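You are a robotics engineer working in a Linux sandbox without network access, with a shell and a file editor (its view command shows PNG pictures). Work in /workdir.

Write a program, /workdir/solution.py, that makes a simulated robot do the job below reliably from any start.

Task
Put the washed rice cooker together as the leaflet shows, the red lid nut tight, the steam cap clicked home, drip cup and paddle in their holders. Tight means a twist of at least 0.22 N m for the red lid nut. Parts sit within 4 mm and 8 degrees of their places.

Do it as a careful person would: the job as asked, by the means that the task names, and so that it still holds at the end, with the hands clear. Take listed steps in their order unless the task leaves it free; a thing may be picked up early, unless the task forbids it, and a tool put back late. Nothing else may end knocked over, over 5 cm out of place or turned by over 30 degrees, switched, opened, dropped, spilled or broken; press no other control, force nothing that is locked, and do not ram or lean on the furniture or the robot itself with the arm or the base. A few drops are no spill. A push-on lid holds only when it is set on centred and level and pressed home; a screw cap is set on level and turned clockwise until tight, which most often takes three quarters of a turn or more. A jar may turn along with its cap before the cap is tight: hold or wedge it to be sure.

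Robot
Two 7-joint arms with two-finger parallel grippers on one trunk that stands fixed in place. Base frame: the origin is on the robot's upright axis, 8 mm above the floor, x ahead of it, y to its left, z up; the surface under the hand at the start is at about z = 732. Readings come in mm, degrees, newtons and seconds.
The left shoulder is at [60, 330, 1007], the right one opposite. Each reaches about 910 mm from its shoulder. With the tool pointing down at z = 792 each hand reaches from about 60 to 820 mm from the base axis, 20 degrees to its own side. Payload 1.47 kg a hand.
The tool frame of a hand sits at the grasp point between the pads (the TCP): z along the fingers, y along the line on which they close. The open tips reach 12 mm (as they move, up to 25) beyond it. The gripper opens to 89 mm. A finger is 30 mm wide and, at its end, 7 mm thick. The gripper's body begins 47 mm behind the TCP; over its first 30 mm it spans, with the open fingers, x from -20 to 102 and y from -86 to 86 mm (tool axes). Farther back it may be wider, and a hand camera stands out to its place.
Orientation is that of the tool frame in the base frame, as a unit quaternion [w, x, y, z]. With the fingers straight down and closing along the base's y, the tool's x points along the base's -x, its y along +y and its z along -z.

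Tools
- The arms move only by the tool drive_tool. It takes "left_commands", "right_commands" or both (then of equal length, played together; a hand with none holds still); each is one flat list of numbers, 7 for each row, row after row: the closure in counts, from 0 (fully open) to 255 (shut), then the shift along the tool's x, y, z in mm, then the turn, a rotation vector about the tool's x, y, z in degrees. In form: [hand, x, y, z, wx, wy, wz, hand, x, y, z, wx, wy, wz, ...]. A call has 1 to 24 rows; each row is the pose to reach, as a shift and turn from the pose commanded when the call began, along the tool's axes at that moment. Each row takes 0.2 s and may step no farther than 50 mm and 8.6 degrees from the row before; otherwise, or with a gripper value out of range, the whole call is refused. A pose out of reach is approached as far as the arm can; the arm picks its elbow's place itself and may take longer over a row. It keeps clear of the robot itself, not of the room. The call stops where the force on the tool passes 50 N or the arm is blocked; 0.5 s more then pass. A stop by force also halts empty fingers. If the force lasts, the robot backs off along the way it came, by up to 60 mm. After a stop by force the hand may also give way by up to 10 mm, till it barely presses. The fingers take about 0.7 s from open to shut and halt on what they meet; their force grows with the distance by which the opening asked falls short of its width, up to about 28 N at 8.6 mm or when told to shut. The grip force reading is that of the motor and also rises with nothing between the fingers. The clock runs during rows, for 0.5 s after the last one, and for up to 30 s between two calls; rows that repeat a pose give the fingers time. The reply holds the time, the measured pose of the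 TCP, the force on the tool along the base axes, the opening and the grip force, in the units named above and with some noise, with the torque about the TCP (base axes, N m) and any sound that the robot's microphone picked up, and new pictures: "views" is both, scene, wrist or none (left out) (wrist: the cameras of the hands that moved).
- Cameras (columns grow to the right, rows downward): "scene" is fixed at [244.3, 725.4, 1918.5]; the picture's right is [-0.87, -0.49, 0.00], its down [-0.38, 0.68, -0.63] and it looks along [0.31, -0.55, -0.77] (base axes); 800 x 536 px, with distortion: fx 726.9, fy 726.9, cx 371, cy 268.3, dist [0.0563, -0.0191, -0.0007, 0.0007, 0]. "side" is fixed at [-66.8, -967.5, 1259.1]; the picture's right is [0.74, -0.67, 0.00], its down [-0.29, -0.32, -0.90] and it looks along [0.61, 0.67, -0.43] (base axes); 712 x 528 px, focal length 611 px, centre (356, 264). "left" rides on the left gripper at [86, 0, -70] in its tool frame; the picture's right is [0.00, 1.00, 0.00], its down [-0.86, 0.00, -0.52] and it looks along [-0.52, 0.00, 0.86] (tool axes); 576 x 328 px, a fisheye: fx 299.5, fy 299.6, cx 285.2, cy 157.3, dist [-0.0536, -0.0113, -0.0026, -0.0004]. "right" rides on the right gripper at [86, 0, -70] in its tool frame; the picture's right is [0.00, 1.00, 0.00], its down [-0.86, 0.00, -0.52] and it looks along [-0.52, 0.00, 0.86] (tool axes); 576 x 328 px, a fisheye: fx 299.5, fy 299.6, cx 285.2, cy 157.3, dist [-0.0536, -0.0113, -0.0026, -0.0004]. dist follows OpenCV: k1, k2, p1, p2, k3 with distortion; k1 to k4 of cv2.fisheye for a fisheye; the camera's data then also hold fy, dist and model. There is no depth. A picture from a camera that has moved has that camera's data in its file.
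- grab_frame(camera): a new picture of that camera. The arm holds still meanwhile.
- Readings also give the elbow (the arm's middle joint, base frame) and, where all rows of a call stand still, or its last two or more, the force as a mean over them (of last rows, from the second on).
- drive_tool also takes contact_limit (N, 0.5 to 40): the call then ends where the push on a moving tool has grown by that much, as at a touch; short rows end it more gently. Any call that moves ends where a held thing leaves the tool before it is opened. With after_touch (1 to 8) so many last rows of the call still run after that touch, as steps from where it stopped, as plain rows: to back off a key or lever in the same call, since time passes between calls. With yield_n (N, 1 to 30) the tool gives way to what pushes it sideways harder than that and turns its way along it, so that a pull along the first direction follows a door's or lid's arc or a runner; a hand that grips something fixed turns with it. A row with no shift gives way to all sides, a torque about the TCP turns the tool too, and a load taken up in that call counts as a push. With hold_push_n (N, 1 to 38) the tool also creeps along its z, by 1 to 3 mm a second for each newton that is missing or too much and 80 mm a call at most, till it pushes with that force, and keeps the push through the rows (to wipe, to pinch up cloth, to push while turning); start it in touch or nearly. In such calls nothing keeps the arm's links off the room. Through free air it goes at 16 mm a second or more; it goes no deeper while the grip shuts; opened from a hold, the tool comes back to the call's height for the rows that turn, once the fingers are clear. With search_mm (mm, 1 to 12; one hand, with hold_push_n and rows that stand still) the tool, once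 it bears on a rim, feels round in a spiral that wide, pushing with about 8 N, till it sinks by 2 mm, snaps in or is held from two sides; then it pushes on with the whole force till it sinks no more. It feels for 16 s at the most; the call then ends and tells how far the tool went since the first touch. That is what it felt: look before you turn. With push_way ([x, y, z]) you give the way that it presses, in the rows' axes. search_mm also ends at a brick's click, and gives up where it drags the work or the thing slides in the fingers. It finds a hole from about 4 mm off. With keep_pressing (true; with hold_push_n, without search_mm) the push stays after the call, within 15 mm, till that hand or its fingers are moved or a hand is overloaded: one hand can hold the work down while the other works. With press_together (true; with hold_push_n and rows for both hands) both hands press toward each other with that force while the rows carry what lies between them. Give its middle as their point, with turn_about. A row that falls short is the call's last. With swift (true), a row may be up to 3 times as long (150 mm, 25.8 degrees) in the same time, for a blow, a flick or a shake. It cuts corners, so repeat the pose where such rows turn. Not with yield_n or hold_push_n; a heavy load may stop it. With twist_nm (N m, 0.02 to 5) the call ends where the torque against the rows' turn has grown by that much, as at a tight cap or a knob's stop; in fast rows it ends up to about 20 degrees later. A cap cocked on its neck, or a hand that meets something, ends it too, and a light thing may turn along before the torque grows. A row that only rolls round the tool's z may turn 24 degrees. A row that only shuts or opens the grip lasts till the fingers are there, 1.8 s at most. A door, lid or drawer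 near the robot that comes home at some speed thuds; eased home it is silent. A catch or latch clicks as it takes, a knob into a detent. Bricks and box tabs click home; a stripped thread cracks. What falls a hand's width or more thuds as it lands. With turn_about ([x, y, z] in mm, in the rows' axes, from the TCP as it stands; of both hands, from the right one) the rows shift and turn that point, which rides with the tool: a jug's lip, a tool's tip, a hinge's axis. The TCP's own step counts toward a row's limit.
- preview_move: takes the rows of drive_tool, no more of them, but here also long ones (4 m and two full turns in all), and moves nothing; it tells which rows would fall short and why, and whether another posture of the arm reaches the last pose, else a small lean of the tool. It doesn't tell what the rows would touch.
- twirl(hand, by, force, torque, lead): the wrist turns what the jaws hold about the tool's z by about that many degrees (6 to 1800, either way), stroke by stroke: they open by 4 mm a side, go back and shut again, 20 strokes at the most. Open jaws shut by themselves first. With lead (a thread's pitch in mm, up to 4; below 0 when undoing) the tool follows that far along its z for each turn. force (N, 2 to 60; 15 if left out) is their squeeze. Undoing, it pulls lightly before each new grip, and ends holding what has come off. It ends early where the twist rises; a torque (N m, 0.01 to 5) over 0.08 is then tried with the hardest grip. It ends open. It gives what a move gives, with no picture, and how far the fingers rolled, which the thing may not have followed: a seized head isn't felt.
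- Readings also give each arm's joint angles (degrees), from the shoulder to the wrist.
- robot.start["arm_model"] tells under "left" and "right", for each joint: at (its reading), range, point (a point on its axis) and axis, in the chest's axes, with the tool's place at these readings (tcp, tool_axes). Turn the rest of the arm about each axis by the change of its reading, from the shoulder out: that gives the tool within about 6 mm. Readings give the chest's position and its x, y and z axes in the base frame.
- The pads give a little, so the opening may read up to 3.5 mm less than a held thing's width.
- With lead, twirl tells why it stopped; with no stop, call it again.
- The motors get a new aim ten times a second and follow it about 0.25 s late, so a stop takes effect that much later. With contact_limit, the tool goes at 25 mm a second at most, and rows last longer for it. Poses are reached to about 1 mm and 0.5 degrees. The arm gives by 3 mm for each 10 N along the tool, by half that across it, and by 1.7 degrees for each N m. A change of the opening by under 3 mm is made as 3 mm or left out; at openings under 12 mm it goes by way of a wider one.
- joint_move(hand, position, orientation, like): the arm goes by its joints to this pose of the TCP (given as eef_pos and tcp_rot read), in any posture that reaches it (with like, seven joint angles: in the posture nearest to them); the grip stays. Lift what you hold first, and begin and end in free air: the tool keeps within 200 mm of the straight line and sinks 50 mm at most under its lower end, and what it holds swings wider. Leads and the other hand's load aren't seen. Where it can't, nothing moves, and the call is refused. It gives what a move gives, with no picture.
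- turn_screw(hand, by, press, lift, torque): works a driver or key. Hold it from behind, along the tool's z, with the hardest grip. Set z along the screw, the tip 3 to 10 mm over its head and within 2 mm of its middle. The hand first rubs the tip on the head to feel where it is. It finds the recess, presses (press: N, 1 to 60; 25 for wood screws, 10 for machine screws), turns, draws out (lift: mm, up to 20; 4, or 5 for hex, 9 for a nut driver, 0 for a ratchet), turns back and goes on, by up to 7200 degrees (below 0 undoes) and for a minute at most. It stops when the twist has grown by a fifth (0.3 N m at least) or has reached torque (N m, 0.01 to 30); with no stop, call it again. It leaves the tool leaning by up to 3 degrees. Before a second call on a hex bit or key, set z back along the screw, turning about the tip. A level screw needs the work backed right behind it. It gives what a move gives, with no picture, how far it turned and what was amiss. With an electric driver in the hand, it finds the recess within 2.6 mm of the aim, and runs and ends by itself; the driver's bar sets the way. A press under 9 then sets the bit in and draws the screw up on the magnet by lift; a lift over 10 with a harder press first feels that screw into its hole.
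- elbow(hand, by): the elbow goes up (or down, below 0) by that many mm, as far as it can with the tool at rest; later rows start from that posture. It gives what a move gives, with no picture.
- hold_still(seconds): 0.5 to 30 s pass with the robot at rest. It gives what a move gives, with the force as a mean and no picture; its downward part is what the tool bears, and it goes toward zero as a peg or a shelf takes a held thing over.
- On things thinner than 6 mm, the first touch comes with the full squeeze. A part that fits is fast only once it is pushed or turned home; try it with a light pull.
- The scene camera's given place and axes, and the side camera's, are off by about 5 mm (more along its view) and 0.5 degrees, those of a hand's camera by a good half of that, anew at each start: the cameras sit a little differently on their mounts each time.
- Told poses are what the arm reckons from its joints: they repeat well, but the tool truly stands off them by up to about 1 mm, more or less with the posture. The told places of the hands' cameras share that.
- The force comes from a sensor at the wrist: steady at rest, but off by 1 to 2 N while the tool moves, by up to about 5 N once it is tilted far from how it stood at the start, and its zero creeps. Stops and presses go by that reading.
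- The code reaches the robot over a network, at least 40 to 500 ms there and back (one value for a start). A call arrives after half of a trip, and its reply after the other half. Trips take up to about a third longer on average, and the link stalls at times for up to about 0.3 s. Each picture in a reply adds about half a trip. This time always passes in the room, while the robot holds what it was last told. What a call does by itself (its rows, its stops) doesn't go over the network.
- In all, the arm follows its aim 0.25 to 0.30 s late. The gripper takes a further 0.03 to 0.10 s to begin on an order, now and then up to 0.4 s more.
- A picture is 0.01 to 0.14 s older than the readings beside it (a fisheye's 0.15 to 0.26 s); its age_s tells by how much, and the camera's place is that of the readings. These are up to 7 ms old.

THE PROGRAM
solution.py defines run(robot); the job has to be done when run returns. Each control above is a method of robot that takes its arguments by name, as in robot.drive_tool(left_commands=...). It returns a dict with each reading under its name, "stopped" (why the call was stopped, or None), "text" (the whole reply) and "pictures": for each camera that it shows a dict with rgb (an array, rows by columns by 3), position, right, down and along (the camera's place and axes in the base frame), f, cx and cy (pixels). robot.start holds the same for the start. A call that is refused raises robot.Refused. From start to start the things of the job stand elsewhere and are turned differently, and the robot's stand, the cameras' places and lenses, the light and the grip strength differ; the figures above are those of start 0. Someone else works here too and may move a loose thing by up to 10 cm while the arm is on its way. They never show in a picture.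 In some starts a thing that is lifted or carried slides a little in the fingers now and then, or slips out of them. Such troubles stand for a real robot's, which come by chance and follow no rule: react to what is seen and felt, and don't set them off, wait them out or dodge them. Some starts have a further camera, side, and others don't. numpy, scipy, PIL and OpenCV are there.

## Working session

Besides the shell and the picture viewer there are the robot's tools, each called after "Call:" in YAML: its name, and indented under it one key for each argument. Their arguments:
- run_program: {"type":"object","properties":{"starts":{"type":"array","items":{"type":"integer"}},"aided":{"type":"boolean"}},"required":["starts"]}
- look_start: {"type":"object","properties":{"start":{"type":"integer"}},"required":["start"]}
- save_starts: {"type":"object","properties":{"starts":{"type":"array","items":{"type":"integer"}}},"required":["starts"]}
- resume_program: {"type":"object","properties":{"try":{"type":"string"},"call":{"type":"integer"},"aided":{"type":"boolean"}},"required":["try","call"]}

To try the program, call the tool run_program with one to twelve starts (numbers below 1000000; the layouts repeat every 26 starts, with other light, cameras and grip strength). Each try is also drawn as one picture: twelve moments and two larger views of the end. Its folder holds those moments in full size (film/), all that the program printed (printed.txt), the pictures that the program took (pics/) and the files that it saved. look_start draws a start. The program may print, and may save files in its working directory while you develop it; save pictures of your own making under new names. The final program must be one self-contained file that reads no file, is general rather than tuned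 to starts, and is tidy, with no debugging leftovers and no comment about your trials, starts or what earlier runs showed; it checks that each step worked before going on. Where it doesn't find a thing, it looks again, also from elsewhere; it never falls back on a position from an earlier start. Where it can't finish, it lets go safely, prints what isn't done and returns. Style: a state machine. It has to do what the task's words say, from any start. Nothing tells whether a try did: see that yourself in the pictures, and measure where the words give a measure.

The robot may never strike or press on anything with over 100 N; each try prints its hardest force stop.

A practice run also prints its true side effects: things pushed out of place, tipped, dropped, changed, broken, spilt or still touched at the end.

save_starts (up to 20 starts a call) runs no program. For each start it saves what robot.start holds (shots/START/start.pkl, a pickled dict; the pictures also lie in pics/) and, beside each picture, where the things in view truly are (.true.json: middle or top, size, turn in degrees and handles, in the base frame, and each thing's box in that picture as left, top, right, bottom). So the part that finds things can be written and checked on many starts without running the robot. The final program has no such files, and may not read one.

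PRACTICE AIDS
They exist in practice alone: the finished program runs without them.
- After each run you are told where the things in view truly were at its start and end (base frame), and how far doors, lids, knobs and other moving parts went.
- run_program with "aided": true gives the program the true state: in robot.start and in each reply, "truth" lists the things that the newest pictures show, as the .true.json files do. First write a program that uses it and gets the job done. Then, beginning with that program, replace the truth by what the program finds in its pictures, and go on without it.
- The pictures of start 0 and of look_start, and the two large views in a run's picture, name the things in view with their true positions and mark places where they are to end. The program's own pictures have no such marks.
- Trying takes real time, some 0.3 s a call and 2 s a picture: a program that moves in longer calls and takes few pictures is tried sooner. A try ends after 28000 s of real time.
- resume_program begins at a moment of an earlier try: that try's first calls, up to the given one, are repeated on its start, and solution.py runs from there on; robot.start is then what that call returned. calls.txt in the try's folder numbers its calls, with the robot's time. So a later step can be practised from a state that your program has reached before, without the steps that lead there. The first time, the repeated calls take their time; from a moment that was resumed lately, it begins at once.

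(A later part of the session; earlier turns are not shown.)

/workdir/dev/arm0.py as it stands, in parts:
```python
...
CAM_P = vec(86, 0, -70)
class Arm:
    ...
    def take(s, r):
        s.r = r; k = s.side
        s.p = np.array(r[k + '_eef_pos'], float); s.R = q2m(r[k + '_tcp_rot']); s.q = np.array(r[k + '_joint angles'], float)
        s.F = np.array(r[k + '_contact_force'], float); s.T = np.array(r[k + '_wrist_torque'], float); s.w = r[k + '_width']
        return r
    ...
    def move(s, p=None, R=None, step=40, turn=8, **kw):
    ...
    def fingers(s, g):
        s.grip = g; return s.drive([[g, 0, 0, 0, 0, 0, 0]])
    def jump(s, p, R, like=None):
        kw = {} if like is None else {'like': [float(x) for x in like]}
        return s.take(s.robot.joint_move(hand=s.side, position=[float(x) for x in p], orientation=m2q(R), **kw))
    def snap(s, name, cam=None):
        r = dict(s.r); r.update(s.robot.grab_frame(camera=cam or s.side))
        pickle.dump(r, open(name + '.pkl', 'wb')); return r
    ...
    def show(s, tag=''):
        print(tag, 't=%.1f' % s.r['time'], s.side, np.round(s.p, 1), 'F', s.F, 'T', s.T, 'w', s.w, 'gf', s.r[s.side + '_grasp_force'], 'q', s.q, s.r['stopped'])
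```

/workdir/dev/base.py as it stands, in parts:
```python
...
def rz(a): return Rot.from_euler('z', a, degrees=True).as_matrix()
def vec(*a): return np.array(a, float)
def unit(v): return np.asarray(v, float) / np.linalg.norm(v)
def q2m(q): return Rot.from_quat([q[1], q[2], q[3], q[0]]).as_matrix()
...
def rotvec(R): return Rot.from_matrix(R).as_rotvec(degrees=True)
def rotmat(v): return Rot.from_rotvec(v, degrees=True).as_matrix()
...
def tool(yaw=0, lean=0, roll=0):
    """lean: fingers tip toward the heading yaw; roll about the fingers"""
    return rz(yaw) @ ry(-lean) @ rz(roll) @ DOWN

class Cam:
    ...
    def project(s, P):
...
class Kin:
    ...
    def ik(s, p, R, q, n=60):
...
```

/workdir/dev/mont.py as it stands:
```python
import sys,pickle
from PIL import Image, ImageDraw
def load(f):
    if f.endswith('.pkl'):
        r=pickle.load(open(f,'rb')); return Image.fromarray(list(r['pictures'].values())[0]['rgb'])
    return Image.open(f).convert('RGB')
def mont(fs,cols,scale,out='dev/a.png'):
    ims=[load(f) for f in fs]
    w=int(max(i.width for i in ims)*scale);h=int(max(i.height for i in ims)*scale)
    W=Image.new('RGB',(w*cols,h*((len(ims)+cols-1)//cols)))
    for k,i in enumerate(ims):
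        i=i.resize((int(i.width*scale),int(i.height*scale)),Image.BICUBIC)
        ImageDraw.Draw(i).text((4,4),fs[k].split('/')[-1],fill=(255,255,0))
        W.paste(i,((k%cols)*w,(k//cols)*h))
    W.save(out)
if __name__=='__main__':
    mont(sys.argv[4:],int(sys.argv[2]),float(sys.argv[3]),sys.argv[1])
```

```bash
cd /workdir && cat > dev/e2.py <<'E'

def run(robot):
    L, R = Arm(robot, 'left'), Arm(robot, 'right')
    T = {t['name']: t for t in robot.start['truth']}
    z0 = T['inner pot']['foot_top_z'][0]
    def at(n, h, dx=0, dy=0): return vec(T[n]['centre'][0] + dx, T[n]['centre'][1] + dy, z0 + h)
    def look(a, name, tgt, dist, yaw, lean, roll=0):
        Rm = tool(yaw, lean, 180 + roll)
        p = np.array(tgt, float) - Rm @ (CAM_P + dist * unit([-.45, 0, .89]))
        q, e = a.kin.ik(p, Rm, a.q)
        if e > 1: print(name, 'unreachable', p, e); return
        if min(p[2], a.p[2]) < z0 + 230 and np.linalg.norm((p - a.p)[:2]) > 130:
            if a.p[2] < z0 + 230: a.move(vec(a.p[0] - 30, a.p[1], z0 + 230))
            a.move(vec(p[0] - 30, p[1], max(p[2], z0 + 230)), Rm)
        r = a.move(p, Rm); a.fingers(a.grip); a.snap(name); a.show(name); print('   err', np.round(p - a.p, 1), np.round(rotvec(a.R.T @ Rm), 2), a.r[a.side + '_elbow'])
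    for a, s in ((L, 1), (R, -1)):
        p, Rm = vec(450, 330 * s, 1080), tool(0, 25, 180)
        q, e = a.kin.ik(p, Rm, [0, -20, 0, 100, 0, 70, 0]); print(q, e)
        a.jump(p, Rm, q); a.show('jump')
    look(R, 'survR0', (680, -480, z0), 450, -15, 27)
    look(R, 'survR1', (680, -200, z0), 450, 12, 27)
    b = 'rice cooker body'
    look(R, 'body0', at(b, 118), 270, 12, 27)
    look(R, 'body1', at(b, 118), 240, 12, 15, 90)
    look(R, 'body2', at(b, 118), 240, 12, 15, -90)
    look(R, 'body3', at(b, 118), 260, 12, 55)
    look(R, 'holdR0', at(b, 70, -10, -135), 250, 0, 27)
    look(R, 'holdR1', at(b, 70, -10, -135), 220, 0, 0, 90)
    look(R, 'holdR2', at(b, 70, -10, -135), 260, 50, 50, 0)
    n = 'steel pressure plate'
    look(R, 'plate0', at(n, 10), 230, -10, 27)
    look(R, 'plate1', at(n, 10), 210, -10, 60)
    look(R, 'plate2', at(n, 10), 210, -10, 25, 90)
    look(R, 'plate3', at(n, 10), 210, -10, 25, -90)
    n = 'drip cup'
    look(R, 'cup0', at(n, 30), 190, -20, 27)
    look(R, 'cup1', at(n, 30), 190, -20, 60)
    look(R, 'cup2', at(n, 30), 180, -20, 20, -90)
    n = 'cream lid shell'
    for i, (d, y, l, r) in enumerate([(220, -35, 27, 0), (330, -35, 27, 0), (220, -35, 55, 0), (200, -35, 0, 0), (200, -35, 0, 80), (200, -35, 0, 160), (200, -35, 0, 10), (200, -35, 0, -80), (200, -35, 0, -160), (220, -35, 25, -150), (220, -35, 25, -60)]):
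        look(R, f'lid{i}', at(n, 22), d, y, l, r)
    n = 'grey sealing gasket'
    look(R, 'gasket0', at(n, 10), 220, -10, 27)
    look(R, 'gasket1', at(n, 10), 220, -10, 60)
    look(R, 'gasket2', at(n, 10), 200, -10, 20, 150)
    R.move(R.p + vec(0, 0, 200)); R.move(vec(450, -400, 1050), tool(0, 25, 180))
    look(L, 'survL0', (680, 280, z0), 450, -5, 27)
    look(L, 'survL1', (680, 50, z0), 450, -25, 27)
    look(L, 'holdL0', at(b, 70, 10, 135), 250, -30, 27)
    look(L, 'holdL1', at(b, 70, 10, 135), 220, -30, 15, -110)
    n = 'inner pot'
    look(L, 'pot0', at(n, 92), 250, -17, 45)
    look(L, 'pot1', at(n, 92), 250, -17, 65)
    look(L, 'pot2', at(n, 92), 250, -17, 35, -70)
    look(L, 'pot3', at(n, 92), 250, -17, 35, 70)
    n = 'steaming insert'
    for i, (d, y, l, r) in enumerate([(240, -25, 27, 0), (330, -25, 27, 0), (250, -25, 50, 0), (270, -25, 0, 0), (270, -25, 0, 80), (270, -25, 0, 160), (270, -25, 0, 10), (270, -25, 0, -80), (270, -25, 0, -160), (270, -25, 25, -150), (270, -25, 25, -60)]):
        look(L, f'ins{i}', at(n, 15), d, y, l, r)
    n = 'draining block'
    look(L, 'blk0', at(n, 40), 300, 0, 27)
    look(L, 'blk1', at(n, 90), 250, 0, 10, 90)
    look(L, 'blk2', at(n, 90), 250, 0, 25, 160)
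E
cat dev/base.py dev/arm0.py dev/e2.py > solution.py
```

```text
(no output)
```

Call:
run_program:
  starts: [0,5]
  aided: true

```text
start 0: the program ran to its end; ended at 230 s after 164 calls; force stops 0; side effects: none; picture: runs/006_start0/film.png
truly, at the start (base frame, mm): rice cooker body middle [669.0, -189.0, 806.0], turned -95.0 degrees; inner pot middle [888.0, 73.0, 788.0], turned -84.0 degrees; steaming insert middle [662.0, 62.0, 763.0], turned -95.0 degrees; grey sealing gasket middle [573.0, -442.0, 739.0], turned -100.0 degrees; steel pressure plate middle [815.0, -469.0, 758.0], turned -97.0 degrees; cream lid shell middle [527.0, -662.0, 752.0], turned -103.0 degrees; pressure weight middle [565.0, 103.0, 745.0], turned -94.0 degrees; red float pin middle [531.0, 323.0, 752.0], turned -87.0 degrees; drip cup middle [722.0, -618.0, 756.0], turned -125.0 degrees; rice paddle middle [606.0, 301.0, 819.0], turned -87.0 degrees; red lid nut middle [713.0, 179.0, 744.0], turned -81.0 degrees; black steam cap middle [538.0, 278.0, 755.0], turned -87.0 degrees; draining block middle [572.0, 299.0, 753.0], turned -87.0 degrees
truly, at the end (base frame, mm): rice cooker body middle [669.0, -189.0, 806.0], turned -95.0 degrees; inner pot middle [888.0, 73.0, 788.0], turned -84.0 degrees; steaming insert middle [662.0, 62.0, 763.0], turned -95.0 degrees; grey sealing gasket middle [573.0, -442.0, 739.0], turned -100.0 degrees; steel pressure plate middle [815.0, -469.0, 758.0], turned -97.0 degrees; cream lid shell middle [527.0, -662.0, 752.0], turned -103.0 degrees; pressure weight middle [565.0, 103.0, 745.0], turned -94.0 degrees; red float pin middle [531.0, 323.0, 752.0], turned -87.0 degrees; drip cup middle [722.0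, -618.0, 756.0], turned -125.0 degrees; rice paddle middle [606.0, 301.0, 819.0], turned -87.0 degrees; red lid nut middle [713.0, 179.0, 744.0], turned -81.0 degrees; black steam cap middle [538.0, 278.0, 755.0], turned -87.0 degrees; draining block middle [572.0, 299.0, 753.0], turned -87.0 degrees
=176.8 left [572.2 104.5 866. ] F [-1.1  0.7  1.7] T [ 0.01  0.05 -0.01] w 88.8 gf 0.2 q [ 37.5  19.2 -17.6 143.2 -12.6 -32.3  12.5] None
   err [-0.9 -0.2 -0.1] [-0.18  0.24  0.09] [184.3, 255.0, 1267.0]
ins3 t=185.0 left [693.9  47.3 916.7] F [0.4 0.4 0.3] T [-0.07  0.05  0.01] w 88.8 gf 0.1 q [ 19.2  55.4  12.2  42.5 -10.2  83.2   2.4] None
   err [ 0.6 -0.4  1.3] [-0.04  0.36 -0.07] [312.0, 230.0, 1131.0]
ins4 t=189.2 left [682.5  90.1 918.2] F [0.4 0.3 0.2] T [-0.06  0.05  0.01] w 88.8 gf 0.0 q [21.6 43.5 -0.9 62.2  0.6 74.1 76. ] None
   err [ 0.1  1.2 -0.2] [ 0.05 -0.1   0.18] [282.9, 242.1, 1182.9]
ins5 t=193.3 left [636.3  87.8 917.7] F [0.1 0.4 0.4] T [-0.07  0.01  0.01] w 88.8 gf 0.0 q [ 33.8  33.5 -15.1  79.9   8.9  67.5 152.7] None
   err [ 0.4 -0.5  0.3] [ 0.09  0.21 -0.03] [236.9, 228.0, 1223.1]
ins6 t=199.1 left [696.8  52.7 917.8] F [0.  0.4 0.5] T [-0.07 -0.01  0.01] w 88.8 gf 0.1 q [19.5 54.5  9.8 43.8 -8.  82.1 11.3] None
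   err [-0.2  0.   0.2] [ 0.11 -0.01  0.05] [310.2, 232.2, 1135.1]
ins7 t=203.5 left [652.6  27.7 918.5] F [0.1 0.2 0.4] T [-0.05 -0.01  0.01] w 88.8 gf 0.0 q [ 11.2  45.9  27.8  62.6 -20.2  75.8 -68.6] None
   err [ 0.1 -0.3 -0.5] [-0.16  0.02  0.05] [293.1, 259.0, 1178.1]
ins8 t=207.7 left [626.9  65.4 917.3] F [0.1 0.2 0.2] T [-0.06  0.01  0.01] w 88.8 gf 0.0 q [  -4.2   40.3   42.7   78.3  -27.3   71.9 -144.9] None
   err [-0.6 -0.3  0.7] [-0.12 -0.11 -0.04] [281.1, 311.0, 1205.9]
ins9 t=210.5 left [563.   88.4 889.2] F [-0.6  0.5  1.1] T [-0.05 -0.04  0.  ] w 88.8 gf 0.1 q [ -21.    14.3   45.8  127.6  -27.9   19.4 -129. ] None
   err [ 0.5 -0.2 -0.4] [ 0.29 -0.25 -0.33] [173.9, 332.9, 1281.8]
ins10 t=214.8 left [597.8  57.2 909.7] F [-0.6  0.7  1.2] T [-0.08 -0.01 -0.02] w 88.8 gf 0.0 q [  0.7  16.6  26.8 117.6 -18.9  23.1 -44.3] None
   err [ 0.3  0.3 -0.2] [-0.2  -0.21  0.08] [189.0, 304.9, 1273.9]
blk0 t=221.1 left [526.3 299.1 970.9] F [-0.4  0.5  1. ] T [-0.08  0.   -0.02] w 88.8 gf 0.1 q [-20.2 -17.7  24.6 143.4  11.1  26.2  -3.7] None
   err [-0.1 -0.1 -0.3] [-0.03  0.07  0.11] [27.1, 294.1, 1300.9]
blk1 t=225.5 left [545.4 325.  972.7] F [-0.1  0.6  0.4] T [-0.1  -0.01  0.  ] w 88.8 gf 0.1 q [-38.6  -5.2  38.2 123.3   4.3  50.9  87.3] None
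   err [0.  0.8 0.1] [-0.1   0.17 -0.07] [92.0, 314.0, 1302.8]
blk2 t=229.3 left [485.  308.8 950.1] F [0.  0.7 0.9] T [-0.11  0.05 -0.03] w 88.8 gf 0.0 q [-39.5 -29.5  43.8 149.4  35.6  31.5 137.4] None
   err [-0.5 -0.6  0. ] [ 0.14 -0.03 -0.1 ] [-2.9, 231.0, 1280.9]

start 5: the program crashed; ended at 194 s after 151 calls; force stops 0; side effects: none; picture: runs/006_start5/film.png
truly, at the start (base frame, mm): rice cooker body middle [675.0, -161.0, 824.0], turned -90.0 degrees; inner pot middle [814.0, 119.0, 806.0], turned -81.0 degrees; steaming insert middle [544.0, 81.0, 781.0], turned -86.0 degrees; grey sealing gasket middle [554.0, -416.0, 757.0], turned -98.0 degrees; steel pressure plate middle [798.0, -425.0, 776.0], turned -92.0 degrees; cream lid shell middle [617.0, -639.0, 770.0], turned -85.0 degrees; pressure weight middle [634.0, 212.0, 763.0], turned -79.0 degrees; red float pin middle [554.0, 346.0, 770.0], turned -101.0 degrees; drip cup middle [820.0, -550.0, 774.0], turned -76.0 degrees; rice paddle middle [621.0, 307.0, 837.0], turned -101.0 degrees; red lid nut middle [504.0, 208.0, 762.0], turned -81.0 degrees; black steam cap middle [550.0, 301.0, 773.0], turned -101.0 degrees
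truly, at the end (base frame, mm): rice cooker body middle [675.0, -161.0, 824.0], turned -90.0 degrees; inner pot middle [814.0, 119.0, 806.0], turned -81.0 degrees; steaming insert middle [544.0, 81.0, 781.0], turned -86.0 degrees; grey sealing gasket middle [554.0, -416.0, 757.0], turned -98.0 degrees; steel pressure plate middle [798.0, -425.0, 776.0], turned -92.0 degrees; cream lid shell middle [617.0, -639.0, 770.0], turned -85.0 degrees; pressure weight middle [634.0, 212.0, 763.0], turned -79.0 degrees; red float pin middle [554.0, 346.0, 770.0], turned -101.0 degrees; drip cup middle [820.0, -550.0, 774.0], turned -76.0 degrees; rice paddle middle [621.0, 307.0, 837.0], turned -101.0 degrees; red lid nut middle [504.0, 208.0, 762.0], turned -81.0 degrees; black steam cap middle [550.0, 301.0, 773.0], turned -101.0 degrees; draining block middle [588.0, 314.0, 771.0], turned -101.0 degrees
.29] [40.1, 310.1, 1303.0]
ins2 t=160.1 left [453.7 123.1 883.5] F [-0.7 -1.7  1.8] T [0.25 0.1  0.21] w 88.8 gf 0.1 q [ 30.7   0.    1.2 166.5   8.9 -36.4  -2.8] None
   err [-0.4  0.2  0.4] [ 0.03  0.19 -0.09] [104.9, 302.0, 1300.1]
ins3 t=165.7 left [575.8  66.2 936. ] F [0.  0.  0.2] T [-0.01  0.    0.  ] w 88.8 gf 0.2 q [  1.7  25.4  31.2  92.4 -14.2  66.1  11.3] None
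   err [ 0.7 -0.3 -0. ] [-0.22  0.05  0.04] [226.0, 297.9, 1252.1]
ins4 t=169.4 left [565.2 109.6 935.9] F [ 0.  -0.1 -0.1] T [ 0.01 -0.02  0.  ] w 88.8 gf 0.0 q [  4.9  17.8  21.  100.8  -6.8  62.4  82.9] None
   err [-0.6  0.7  0.1] [ 0.31  0.16 -0.33] [194.0, 299.9, 1271.0]
ins5 t=173.4 left [518.5 106.5 936.1] F [ 0.3 -0.3  0.1] T [0.04 0.04 0.  ] w 88.8 gf 0.1 q [ 13.6   9.7  13.1 110.5  -2.3  60.4 163. ] None
   err [ 0.2 -0.2 -0.1] [-0.34 -0.23  0.33] [154.1, 295.0, 1286.8]
ins6 t=178.9 left [579.1  71.3 936.4] F [ 0.  -0.1 -0.3] T [0.03 0.   0.  ] w 88.8 gf 0.2 q [  1.8  25.4  30.4  92.1 -13.9  66.4  20.7] None
   err [-0.5  0.4 -0.4] [-0.34  0.04  0.18] [226.0, 298.1, 1252.0]
ins7 t=183.1 left [534.5  47.4 935.5] F [-0.1  0.1 -0.2] T [-0.01 -0.02  0.  ] w 88.8 gf 0.1 q [-10.5  23.5  48.3 100.4 -19.2  64.2 -61.4] None
   err [ 0.2 -1.   0.5] [-0.52 -0.26 -0.11] [213.9, 319.1, 1262.1]
ins8 t=186.8 left [507.9  83.5 936.2] F [0.2 0.  0.1] T [ 0.01  0.02 -0.01] w 88.8 gf 0.2 q [ -31.    21.7   67.1  109.5  -22.3   63.9 -140.1] None
   err [ 0.4  0.6 -0.2] [ 0.22 -0.24  0.07] [194.1, 354.0, 1271.9]
ins9 t=189.4 left [445.4 107.4 906.6] F [ 0.1 -0.7  0.7] T [0.12 0.04 0.04] w 88.8 gf 0.1 q [-101.    18.6  128.2  148.6  -40.8   22.4 -114.1] None
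   err [ 0.1 -0.2  0.2] [-0.22 -0.11  0.1 ] [88.9, 399.0, 1294.9]
ins10 t=193.5 left [480.2  76.2 927.4] F [-0.3 -0.7  0.6] T [ 0.11 -0.02  0.05] w 88.8 gf 0.0 q [-105.2    8.5  136.1  140.   -21.1   22.6  -37.6] None
   err [-0.1  0.3  0.1] [ 0.13  0.06 -0.26] [93.9, 345.0, 1301.8]
Traceback (most recent call last):
  File "solution.py", line 184, in run
    look(L, 'blk0', at(n, 40), 300, 0, 27)
                    ~~^^^^^^^
  File "solution.py", line 130, in at
    def at(n, h, dx=0, dy=0): return vec(T[n]['centre'][0] + dx, T[n]['centre'][1] + dy, z0 + h)
                                         ~^^^
KeyError: 'draining block'
```

```bash
cd /workdir; for s in 26 53 1003 52007 700011 999999; do python3 -c "
import json
print($s,$s%26,[(t['centre'],t['size']) for t in json.load(open('shots/$s/pics/000_scene.true.json'))['things'][:7]])" | sed 's/\.0//g'; done; grep -v '^   err' runs/006_start0/printed.txt | sed 's/F \[.*gf 0..//' | head -44; d=runs/006_start0; python3 dev/mont.py dev/a.png 3 1.1 $d/{surv*,body*,hold*,plate*,cup*}.pkl
```

```text
26 0 [([669, -189, 806], [281, 231, 149]), ([888, 73, 788], [212, 176, 112]), ([662, 62, 763], [138, 136, 62]), ([573, -442, 739], [176, 176, 14]), ([815, -469, 758], [174, 193, 53]), ([527, -662, 752], [176, 176, 40]), ([565, 103, 745], [26, 26, 26])]
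53 1 [([704, -98, 819], [281, 231, 149]), ([872, 208, 800], [212, 176, 112]), ([675, 148, 775], [138, 136, 62]), ([632, -349, 751], [176, 176, 14]), ([870, -357, 771], [174, 193, 53]), ([637, -572, 764], [176, 176, 40]), ([565, 157, 758], [26, 26, 26])]
1003 15 [([641, 22, 808], [281, 231, 149]), ([924, 248, 789], [212, 176, 112]), ([661, 261, 764], [138, 136, 62]), ([651, -249, 740], [176, 176, 14]), ([887, -204, 760], [174, 193, 53]), ([707, -472, 753], [176, 176, 40]), ([593, 389, 746], [26, 26, 26])]
52007 7 [([645, -172, 817], [281, 231, 149]), ([867, 114, 798], [212, 176, 112]), ([650, 65, 773], [138, 136, 62]), ([569, -431, 749], [176, 176, 14]), ([794, -452, 769], [174, 193, 53]), ([540, -635, 762], [176, 176, 40]), ([687, 187, 755], [26, 26, 26])]
700011 13 [([654, -176, 814], [281, 231, 149]), ([823, 131, 796], [212, 176, 112]), ([530, 61, 771], [138, 136, 62]), ([514, -461, 747], [176, 176, 14]), ([850, -426, 766], [174, 193, 53]), ([594, -683, 760], [176, 176, 40]), ([607, 198, 753], [26, 26, 26])]
999999 13 [([654, -176, 814], [281, 231, 149]), ([823, 131, 796], [212, 176, 112]), ([530, 61, 771], [138, 136, 62]), ([514, -461, 747], [176, 176, 14]), ([850, -426, 766], [174, 193, 53]), ([594, -683, 760], [176, 176, 40]), ([607, 198, 753], [26, 26, 26])]
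[-2.19373783e-02 -3.70353480e+01 -5.18211552e-02  1.39921880e+02
 -2.00982185e-02  5.21230224e+01 -4.84636101e-02] 0.0003943689832443662
jump t=3.5 left [ 449.7  330.1 1080.7]  q [ 1.000e-01 -3.690e+01 -2.000e-01  1.397e+02  0.000e+00  5.240e+01
 -1.000e-01] None
[ 1.49640785e-02 -3.70028049e+01  2.30706120e-02  1.39894740e+02
  5.26469544e-03  5.21049552e+01  1.86412242e-02] 0.0003889523118210712
jump t=7.3 right [ 449.8 -329.8 1080. ]  q [  0.5 -37.1  -0.3 140.   -0.6  52.    0.5] None
survR0 t=11.8 right [ 635.7 -468.3 1080. ]  q [ -6.    2.1  -7.5 106.   -0.5  45.1   1.9] None
survR1 t=15.2 right [ 634.4 -209.3 1080.8]  q [ 6.600e+00  1.000e+00  5.300e+00  1.071e+02 -1.000e-01  4.490e+01
 -1.000e-01] None
body0 t=17.6 right [ 624.4 -198.2 1018.6]  q [  7.4   1.8   5.9 116.5  -1.5  34.7   2.3] None
body1 t=22.1 right [ 628.1 -175.4  989. ]  q [  4.7  11.5  11.6 104.   -4.   49.8 -83.9] None
body2 t=28.8 right [ 636.8 -218.6  989.2]  q [ 16.   11.   -5.7 104.5   2.1  49.4  87.3] None
body3 t=33.4 right [ 557.4 -212.2  968.9]  q [ 2.450e+01 -5.300e+00 -1.390e+01  1.303e+02 -1.626e+02 -1.000e-01
  1.609e+02] None
holdR0 t=37.4 right [ 613.2 -323.7  950.4]  q [ 97.6 -31.6 -91.1 124.2 -56.4  37.8  39.2] None
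holdR1 t=41.8 right [ 659.1 -310.9  928.3]  q [ 133.   -55.6 -101.4   83.5  -54.    84.3  -58.9] None
holdR2 t=45.4 right [ 592.4 -403.4  930.5]  q [ 81.  -77.1 -89.7 124.7 -48.9  39.9 -40.7] None
plate0 t=53.1 right [ 770.3 -461.3  871.5]  q [ 131.3  -53.4 -126.7   84.4  -60.7   41.3   32.3] None
plate1 t=56.1 right [ 718.7 -451.8  808.7]  q [ 119.4  -54.3 -127.1  107.3 -157.9   28.   119.4] None
plate2 unreachable [ 767.65609989 -451.76072669  848.40659105] 77.03463225393757
plate3 t=60.6 right [ 764.  -469.2  848.6]  q [ 126.   -62.4 -116.3   83.4  -72.2   48.5  124.5] None
cup0 t=67.6 right [ 679.2 -603.2  850.4]  q [ 102.2  -64.  -107.5   96.5  -82.1   49.    39.3] None
cup1 t=71.4 right [ 642.1 -587.5  811.9]  q [  86.9  -73.5 -110.   116.9 -155.9   35.3   91.7] None
cup2 t=76.0 right [ 693.8 -602.4  846.7]  q [106.7 -80.8 -91.9  86.  -91.9  72.1 124. ] None
lid0 t=83.6 right [ 490.4 -636.8  873.5]  q [  64.1  -82.2  -82.3  130.2 -100.3   73.8   52.8] None
lid1 t=87.0 right [ 489.2 -635.8  981.7]  q [ 65.6 -76.9 -68.6 124.1 -87.   81.8  49. ] None
lid2 t=89.8 right [ 449.1 -607.6  836.9]  q [  43.3  -90.6 -100.6  153.5 -150.3   57.1   70.2] None
lid3 t=93.3 right [ 530.9 -664.4  863.3]  q [ 89.5 -77.6 -85.8  93.6 -77.8  93.3  38.5] None
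lid4 t=98.1 right [ 529.  -658.4  862.8]  q [ 89.3 -81.7 -82.4  94.6 -80.8  96.7 -39.7] None
lid5 t=102.3 right [ 525.3 -658.8  862.2]  q [  88.9  -83.4  -80.8   95.6  -82.8   98.4 -119.5] None
lid6 t=108.1 right [ 530.5 -663.5  862.8]  q [ 89.7 -78.4 -85.2  93.4 -78.1  94.2  28.6] None
lid7 t=112.5 right [ 525.3 -666.1  862.9]  q [ 88.2 -73.9 -88.9  94.4 -73.7  89.9 117.9] None
lid8 unreachable [ 522.90062181 -660.90157492  862.48255523] 1.8450756283340104
lid9 unreachable [ 470.92970942 -630.83801499  863.63839225] 67.09664662078423
lid10 t=115.5 right [ 482.3 -644.1  870.5]  q [ 62.8 -77.  -84.2 129.2 -95.5  69.7 110.9] None
gasket0 t=122.4 right [ 528.1 -434.9  860.9]  q [ 77.8 -77.1 -83.7 140.1 -98.5  66.8  53.3] None
gasket1 t=125.4 right [ 472.1 -424.3  816.5]  q [  53.8  -87.1 -111.3  161.4 -167.7   47.7   75. ] None
gasket2 unreachable [ 533.42766474 -432.86760012  842.68319514] 47.31475578232441
survL0 t=133.8 left [ 635.   284.3 1080. ]  q [  2.3  -1.    2.2 109.6   0.3  44.3  -0.5] None
survL1 t=137.0 left [ 637.2   69.3 1080.6]  q [13.2 10.4 12.1 95.8 -2.7 47.1  0.9] None
holdL0 t=140.0 left [639.6 -30.6 950.5]  q [ 21.4  25.4  12.3  97.  -11.1  31.3   9.6] None
holdL1 t=144.9 left [641.3 -46.6 922.6]  q [ 10.6  39.6  32.1  78.6 -26.5  53.6 -92.8] None
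pot0 t=152.4 left [802.5  99.4 951. ]  q [16.7 38.6  0.6 86.1 -0.9 10.5  0.9] None
```

View /workdir/dev/a.png

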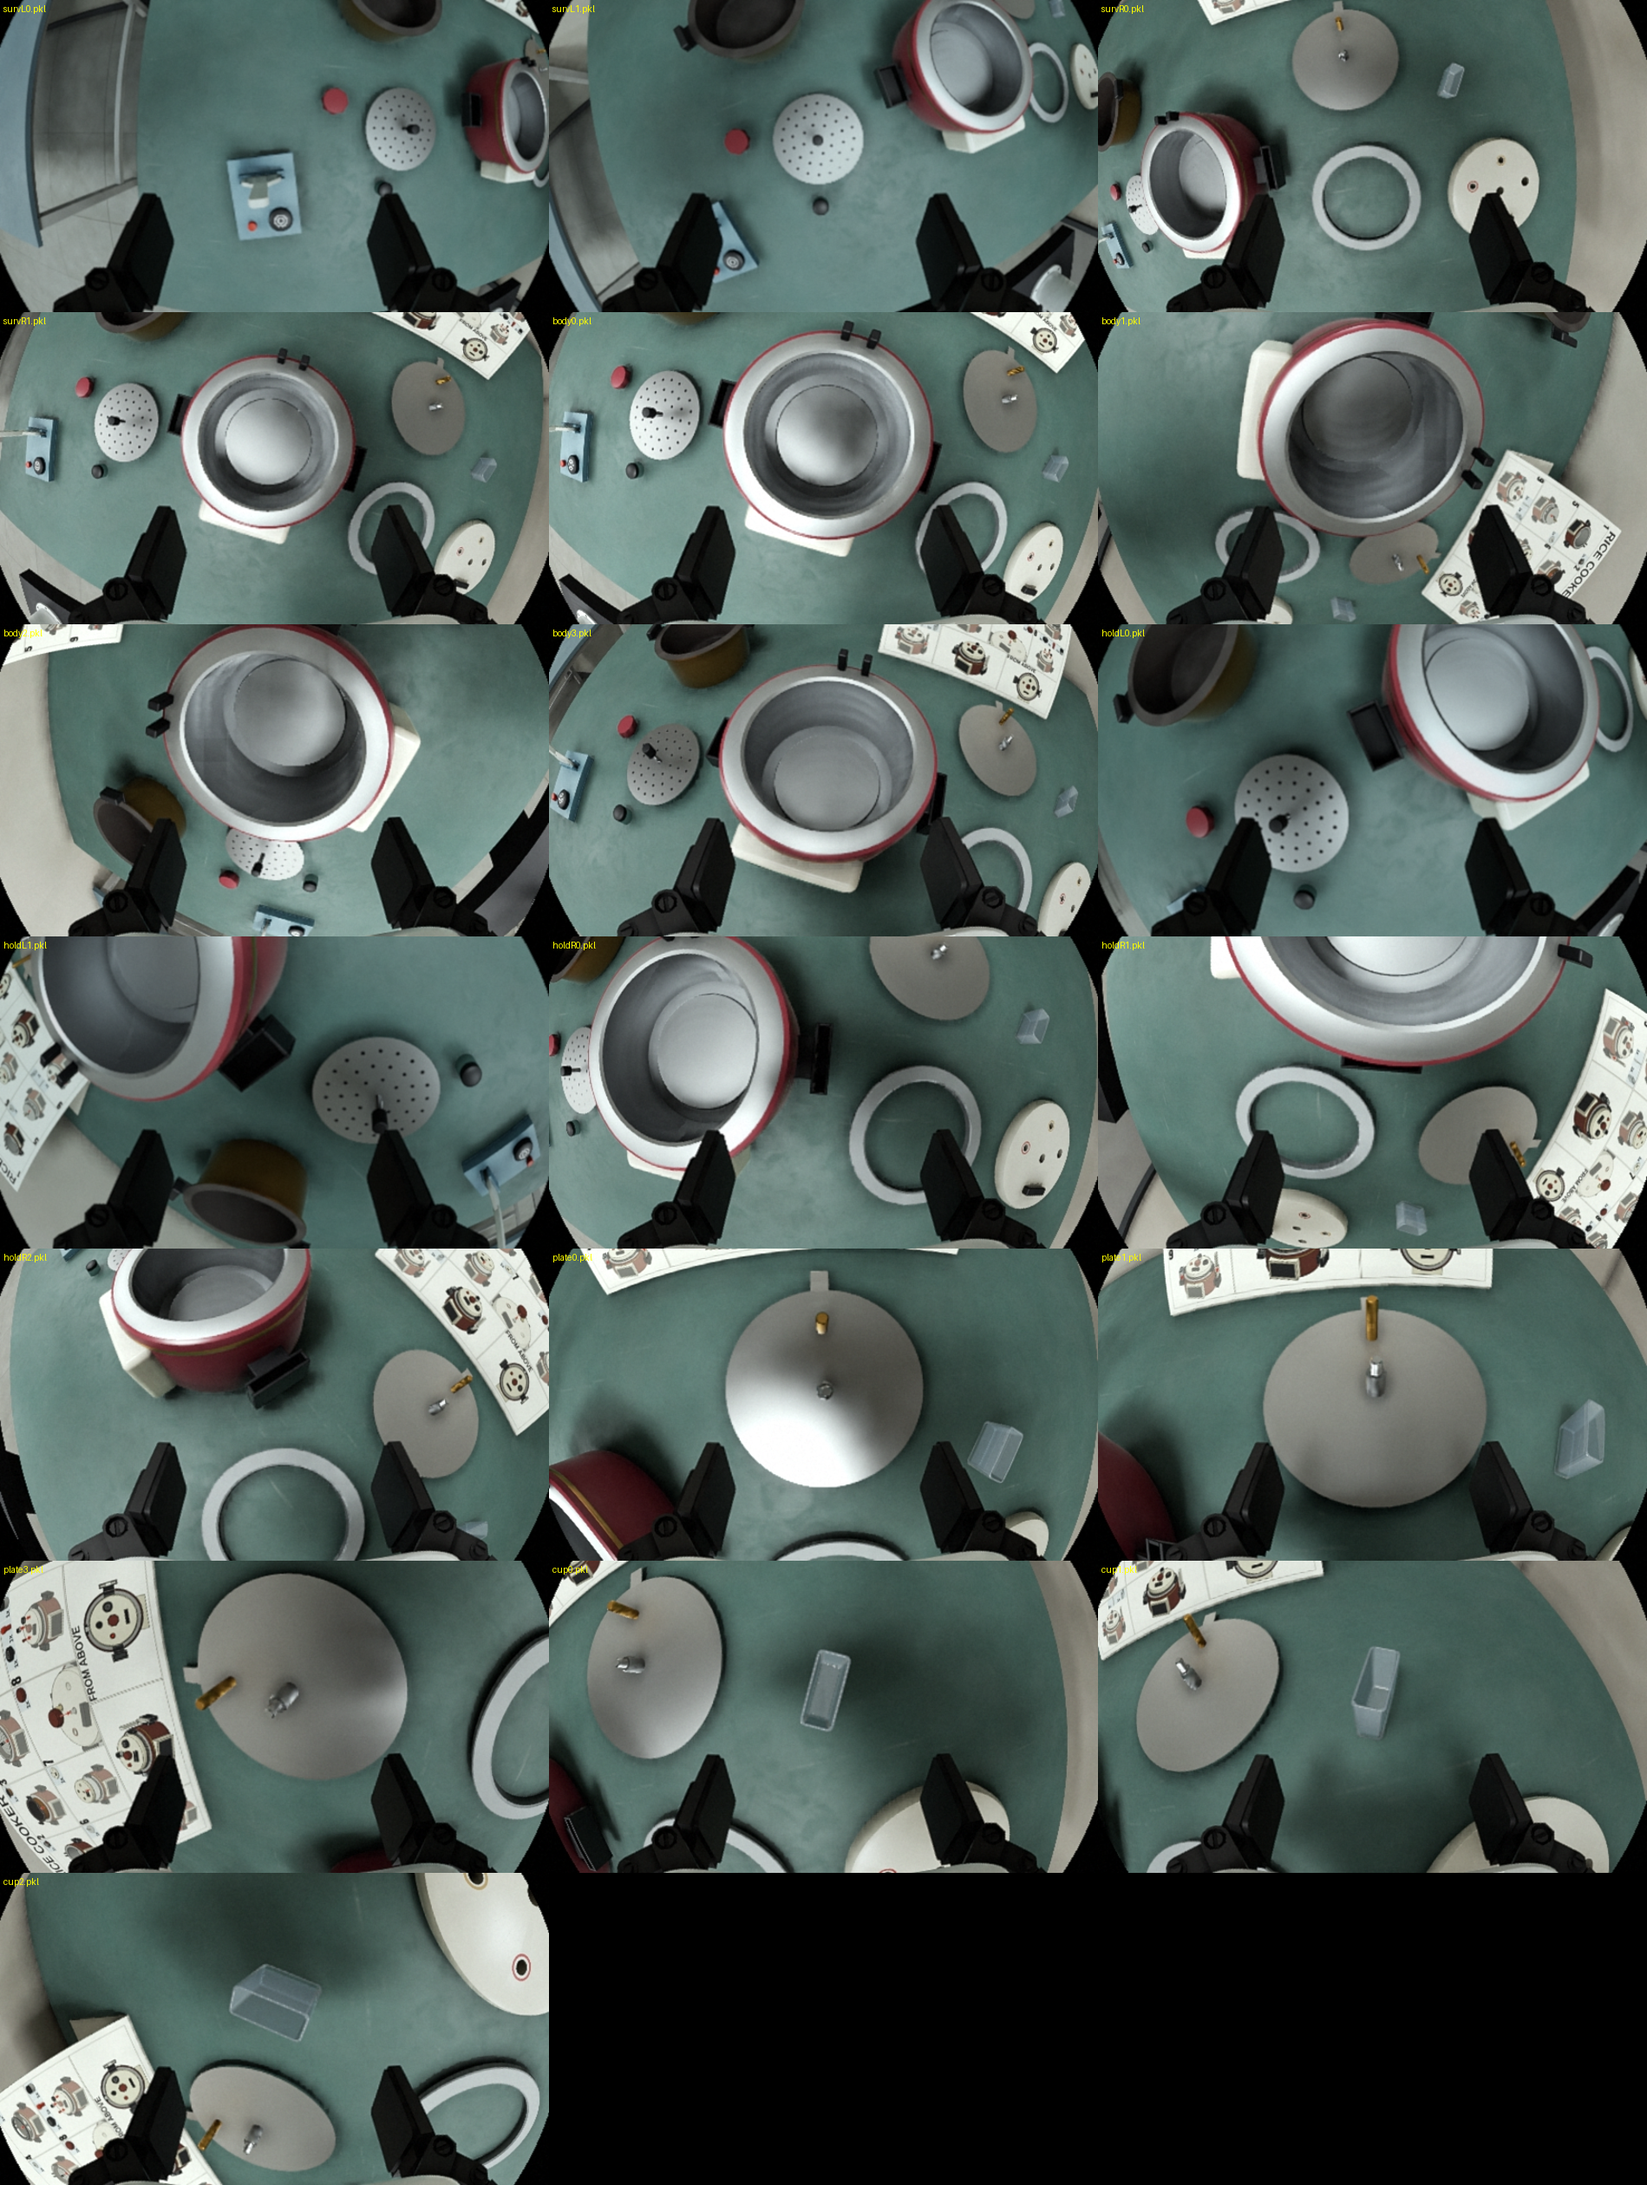

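```bash
cd /workdir && cat > dev/meas.py <<'E'
import sys; sys.path.insert(0,'/workdir/dev')
from base import *
import pickle,glob,os
np.set_printoptions(precision=2,suppress=True,linewidth=160)
CAM_P=vec(86,0,-70)
class View(Cam):
    def __init__(s,f):
        r=pickle.load(open(f,'rb')); s.name=os.path.basename(f)[:-4]; s.r=r
        s.side=list(r['pictures'])[0]; Cam.__init__(s,r['pictures'][s.side])
        s.p0=s.p.copy(); s.R0=s.R.copy(); s.img=cv2.GaussianBlur(s.rgb.astype(np.float32),(0,0),.6)
        s.mask=np.ones(s.rgb.shape[:2],np.uint8)
        if s.side in('left','right'):
            s.tp=np.array(r[s.side+'_eef_pos']); s.tR=q2m(r[s.side+'_tcp_rot']); s.w=r[s.side+'_width']
            if s.w>85:
                for poly in ([(135,192),(195,192),(208,250),(195,328),(40,328),(95,270)],[(375,192),(440,192),(480,270),(535,328),(380,328),(365,250)]):
                    cv2.fillPoly(s.mask,[np.array(poly)],0)
            s.mask[312:]=0
            yy,xx=np.mgrid[:328,:576]; s.mask[np.hypot(xx-287,yy-163)>298]=0
    def mount(s,m,e=np.zeros(6)):
        s.p=s.p0+s.R0@m[:3]+e[:3]; s.R=rotmat(e[3:])@s.R0@rotmat(m[3:])
def circle(c,r,n=60,a0=0,a1=360):
    a=np.radians(a0+(a1-a0)*(np.arange(n)+.5)/n)
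    return np.c_[c[0]+r*np.cos(a),c[1]+r*np.sin(a),np.full(n,c[2]),-np.sin(a),np.cos(a),0*a]
def seg(a,b,n=8,m=.12):
    a=np.array(a,float);b=np.array(b,float);t=np.linspace(m,1-m,n)[:,None]
    return np.c_[a+(b-a)*t,np.tile(unit(b-a),(n,1))]
def rect(x0,x1,y0,y1,z,n=8):
    return np.vstack([seg((x0,y0,z),(x1,y0,z),n),seg((x1,y0,z),(x1,y1,z),n),seg((x1,y1,z),(x0,y1,z),n),seg((x0,y1,z),(x0,y0,z),n)])
def sil(c,r,z0,z1,eye,n=8):
    d=eye[:2]-np.array(c[:2]);D=np.linalg.norm(d);a=math.atan2(d[1],d[0]);b=math.acos(min(1,r/D))
    p=[np.array(c[:2])+r*vec(math.cos(a+s*b),math.sin(a+s*b)) for s in(1,-1)]
    return np.vstack([seg((*p[0],z0),(*p[0],z1),n),seg((*p[1],z1),(*p[1],z0),n)])
def place(M,x,y,z,yaw):
    R=rz(yaw); return np.c_[M[:,:3]@R.T+vec(x,y,z),M[:,3:]@R.T]
def search(v,M,rad,thr=2.):
    uv=v.project(M[:,:3]); t=v.project(M[:,:3]+.1*M[:,3:6])-uv; t/=np.linalg.norm(t,axis=1,keepdims=True)+1e-12
    n=np.c_[-t[:,1],t[:,0]]; s=np.arange(-rad-1,rad+1.01,.5)
    g=(uv[:,None]+n[:,None]*s[None,:,None]).astype(np.float32)
    pr=sum(cv2.remap(v.img,g[...,0]+np.float32(k)*t[:,:1].astype(np.float32),g[...,1]+np.float32(k)*t[:,1:].astype(np.float32),cv2.INTER_CUBIC) for k in(-1,0,1))/3
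    d=np.linalg.norm(pr[:,2:]-pr[:,:-2],axis=2); s=s[1:-1]
    w=d*np.exp(-.5*(s/(rad*.8))**2)
    pk=(d[:,1:-1]>=d[:,2:])&(d[:,1:-1]>=d[:,:-2]); i=np.argmax(w[:,1:-1]*pk,1)+1; k=np.arange(len(i))
    a,b,c=d[k,i-1],d[k,i],d[k,i+1]; off=s[i]+.5*np.clip(.5*(a-c)/(a-2*b+c-1e-9),-1,1)
    ok=pk[k,i-1]&(b>thr)&(cv2.remap(v.mask,g[...,0],g[...,1],cv2.INTER_NEAREST).min(1)>0)
    return uv+n*off[:,None],n,ok
def solve(views,model,P,free,rads=(8,5,3,2,2),pose_sig=None,thr=2.,verbose=True):
    P={k:np.atleast_1d(np.array(v,float)) for k,v in P.items()}; free=list(free)
    if pose_sig:
        for v in views: P.setdefault('e_'+v.name,np.zeros(6)); free.append('e_'+v.name)
    def unpack(x):
        Q=dict(P);i=0
        for k in free: Q[k]=x[i:i+len(P[k])];i+=len(P[k])
        return Q
    def sc(Q): return {k:(v[0] if len(v)==1 else v) for k,v in Q.items()}
    def setup(Q,v):
        v.mount(Q.get('m_'+v.side,np.zeros(6)),Q.get('e_'+v.name,np.zeros(6))); return model(sc(Q),v)
    for rad in rads:
        obs=[search(v,setup(P,v),rad,thr) for v in views]
        x0=np.concatenate([P[k] for k in free])
        def res(x):
            Q=unpack(x);out=[]
            for v,(uv,n,ok) in zip(views,obs):
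                r=((v.project(setup(Q,v)[ok,:3])-uv[ok])*n[ok]).sum(1); c=rad/5
                out.append(np.sign(r)*c*np.sqrt(np.log1p((r/c)**2)))
            if pose_sig: out+= [Q['e_'+v.name]/np.repeat(pose_sig,3)*.4 for v in views]
            return np.concatenate(out+[(x-x0)*.01])
        P=unpack(least_squares(res,x0,diff_step=None,x_scale=1.,max_nfev=12).x)
    if verbose:
        o=[]
        for v,(uv,n,ok) in zip(views,obs):
            r=((v.project(setup(P,v)[ok,:3])-uv[ok])*n[ok]).sum(1); o.append(f'{v.name}:{ok.sum()}/{np.median(abs(r)) if len(r) else 0:.2f}')
        print(' '.join(o)); print({k:np.round(sc(P)[k],2).tolist() for k in free if not k.startswith('e_')})
    for v in views: setup(P,v)
    return sc(P)
def draw(views,model,P,out='/workdir/dev/a.png',size=450,cols=4,gamma=1):
    tiles=[]
    for v in views:
        uv=v.project(model(P,v)[:,:3]); lo=np.clip(uv.min(0),0,None);hi=np.minimum(uv.max(0),v.rgb.shape[1::-1]);c=(lo+hi)/2;k=size/((hi-lo).max()+24)
        A=np.array([[k,0,size/2-k*c[0]],[0,k,size/2-k*c[1]]])
        im=cv2.warpAffine((255*(v.rgb/255.)**gamma).astype(np.uint8),A,(size,size),flags=cv2.INTER_CUBIC)
        for p in uv@A[:,:2].T+A[:,2]:
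            if abs(p).max()<5000: cv2.circle(im,(int(p[0]*16),int(p[1]*16)),14,(255,255,0),-1,cv2.LINE_AA,4)
        cv2.putText(im,v.name,(3,14),0,.5,(255,0,255)); tiles.append(im)
    tile(tiles,cols,out)
def tile(tiles,cols,out='/workdir/dev/a.png'):
    tiles=list(tiles)
    while len(tiles)%cols: tiles.append(tiles[0]*0)
    cv2.imwrite(out,np.vstack([np.hstack(tiles[i:i+cols]) for i in range(0,len(tiles),cols)])[...,::-1])
def ortho(v,o,ex,ey,half,px=4,gamma=1,grid=10):
    n=int(2*half*px); a=(np.arange(n)+.5)/px-half
    G=np.array(o,float)+a[None,:,None]*np.array(ex,float)-a[:,None,None]*np.array(ey,float)
    uv=v.project(G).astype(np.float32); im=cv2.remap((255*(v.rgb/255.)**gamma).astype(np.uint8),uv[...,0],uv[...,1],cv2.INTER_CUBIC)
    for g in range(-int(half//grid)*grid,int(half)+1,grid):
        for h in range(-int(half//grid)*grid,int(half)+1,grid):
            cv2.circle(im,(int((g+half)*px),int((half-h)*px)),1,(255,255,0) if g and h else (255,0,255),-1)
    cv2.putText(im,v.name,(3,14),0,.5,(255,0,255)); return im
def truth(d):
    T={}
    for f in sorted(glob.glob(d+'/*.pkl')):
        for t in pickle.load(open(f,'rb')).get('truth',[]): T[t['name'].split()[-1]]=t
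    return T
E
cat > dev/m1.py <<'E'
from meas import *
d='/workdir/runs/006_start0'; T=truth(d)
V={os.path.basename(f)[:-4]:View(f) for f in glob.glob(d+'/*.pkl')}
for n in ['lid0','lid1','lid2','body0','ins0','ins1']:
    v=V[n]; print(n,v.tR.T@(v.p0-v.tp),(v.tR.T@v.R0).ravel().round(4).tolist())
def o(n,t,h,half,px): R=rz(T[t]['yaw']); return ortho(V[n],(*T[t]['centre'][:2],732+h),R[:,0],R[:,1],half,px)
tile([o('lid0','shell',22,100,3),o('ins1','insert',15,100,3),o('plate0','plate',10,100,3)],3)
E
cd dev; python3 m1.py
```

```text
lid0 [ 86.38  -1.47 -71.51] [0.0007, -0.8552, -0.5183, 1.0, 0.0015, -0.0012, 0.0018, -0.5183, 0.8552]
lid1 [ 86.53  -1.29 -71.52] [-0.0004, -0.8565, -0.5161, 1.0, -0.0003, -0.0002, 0.0001, -0.5161, 0.8565]
lid2 [ 86.11  -1.52 -71.23] [-0.0008, -0.8568, -0.5156, 1.0, -0.0003, -0.0011, 0.0008, -0.5156, 0.8568]
body0 [ 86.36  -1.35 -71.39] [0.0002, -0.8563, -0.5165, 1.0, 0.0003, -0.0002, 0.0003, -0.5165, 0.8563]
ins0 [ 85.71  -0.12 -70.17] [-0.0009, -0.8557, -0.5175, 1.0, -0.001, -0.0001, -0.0005, -0.5175, 0.8557]
ins1 [ 85.57  -0.28 -70.48] [0.0003, -0.8559, -0.5172, 1.0, 0.0002, 0.0003, -0.0001, -0.5172, 0.8559]
```

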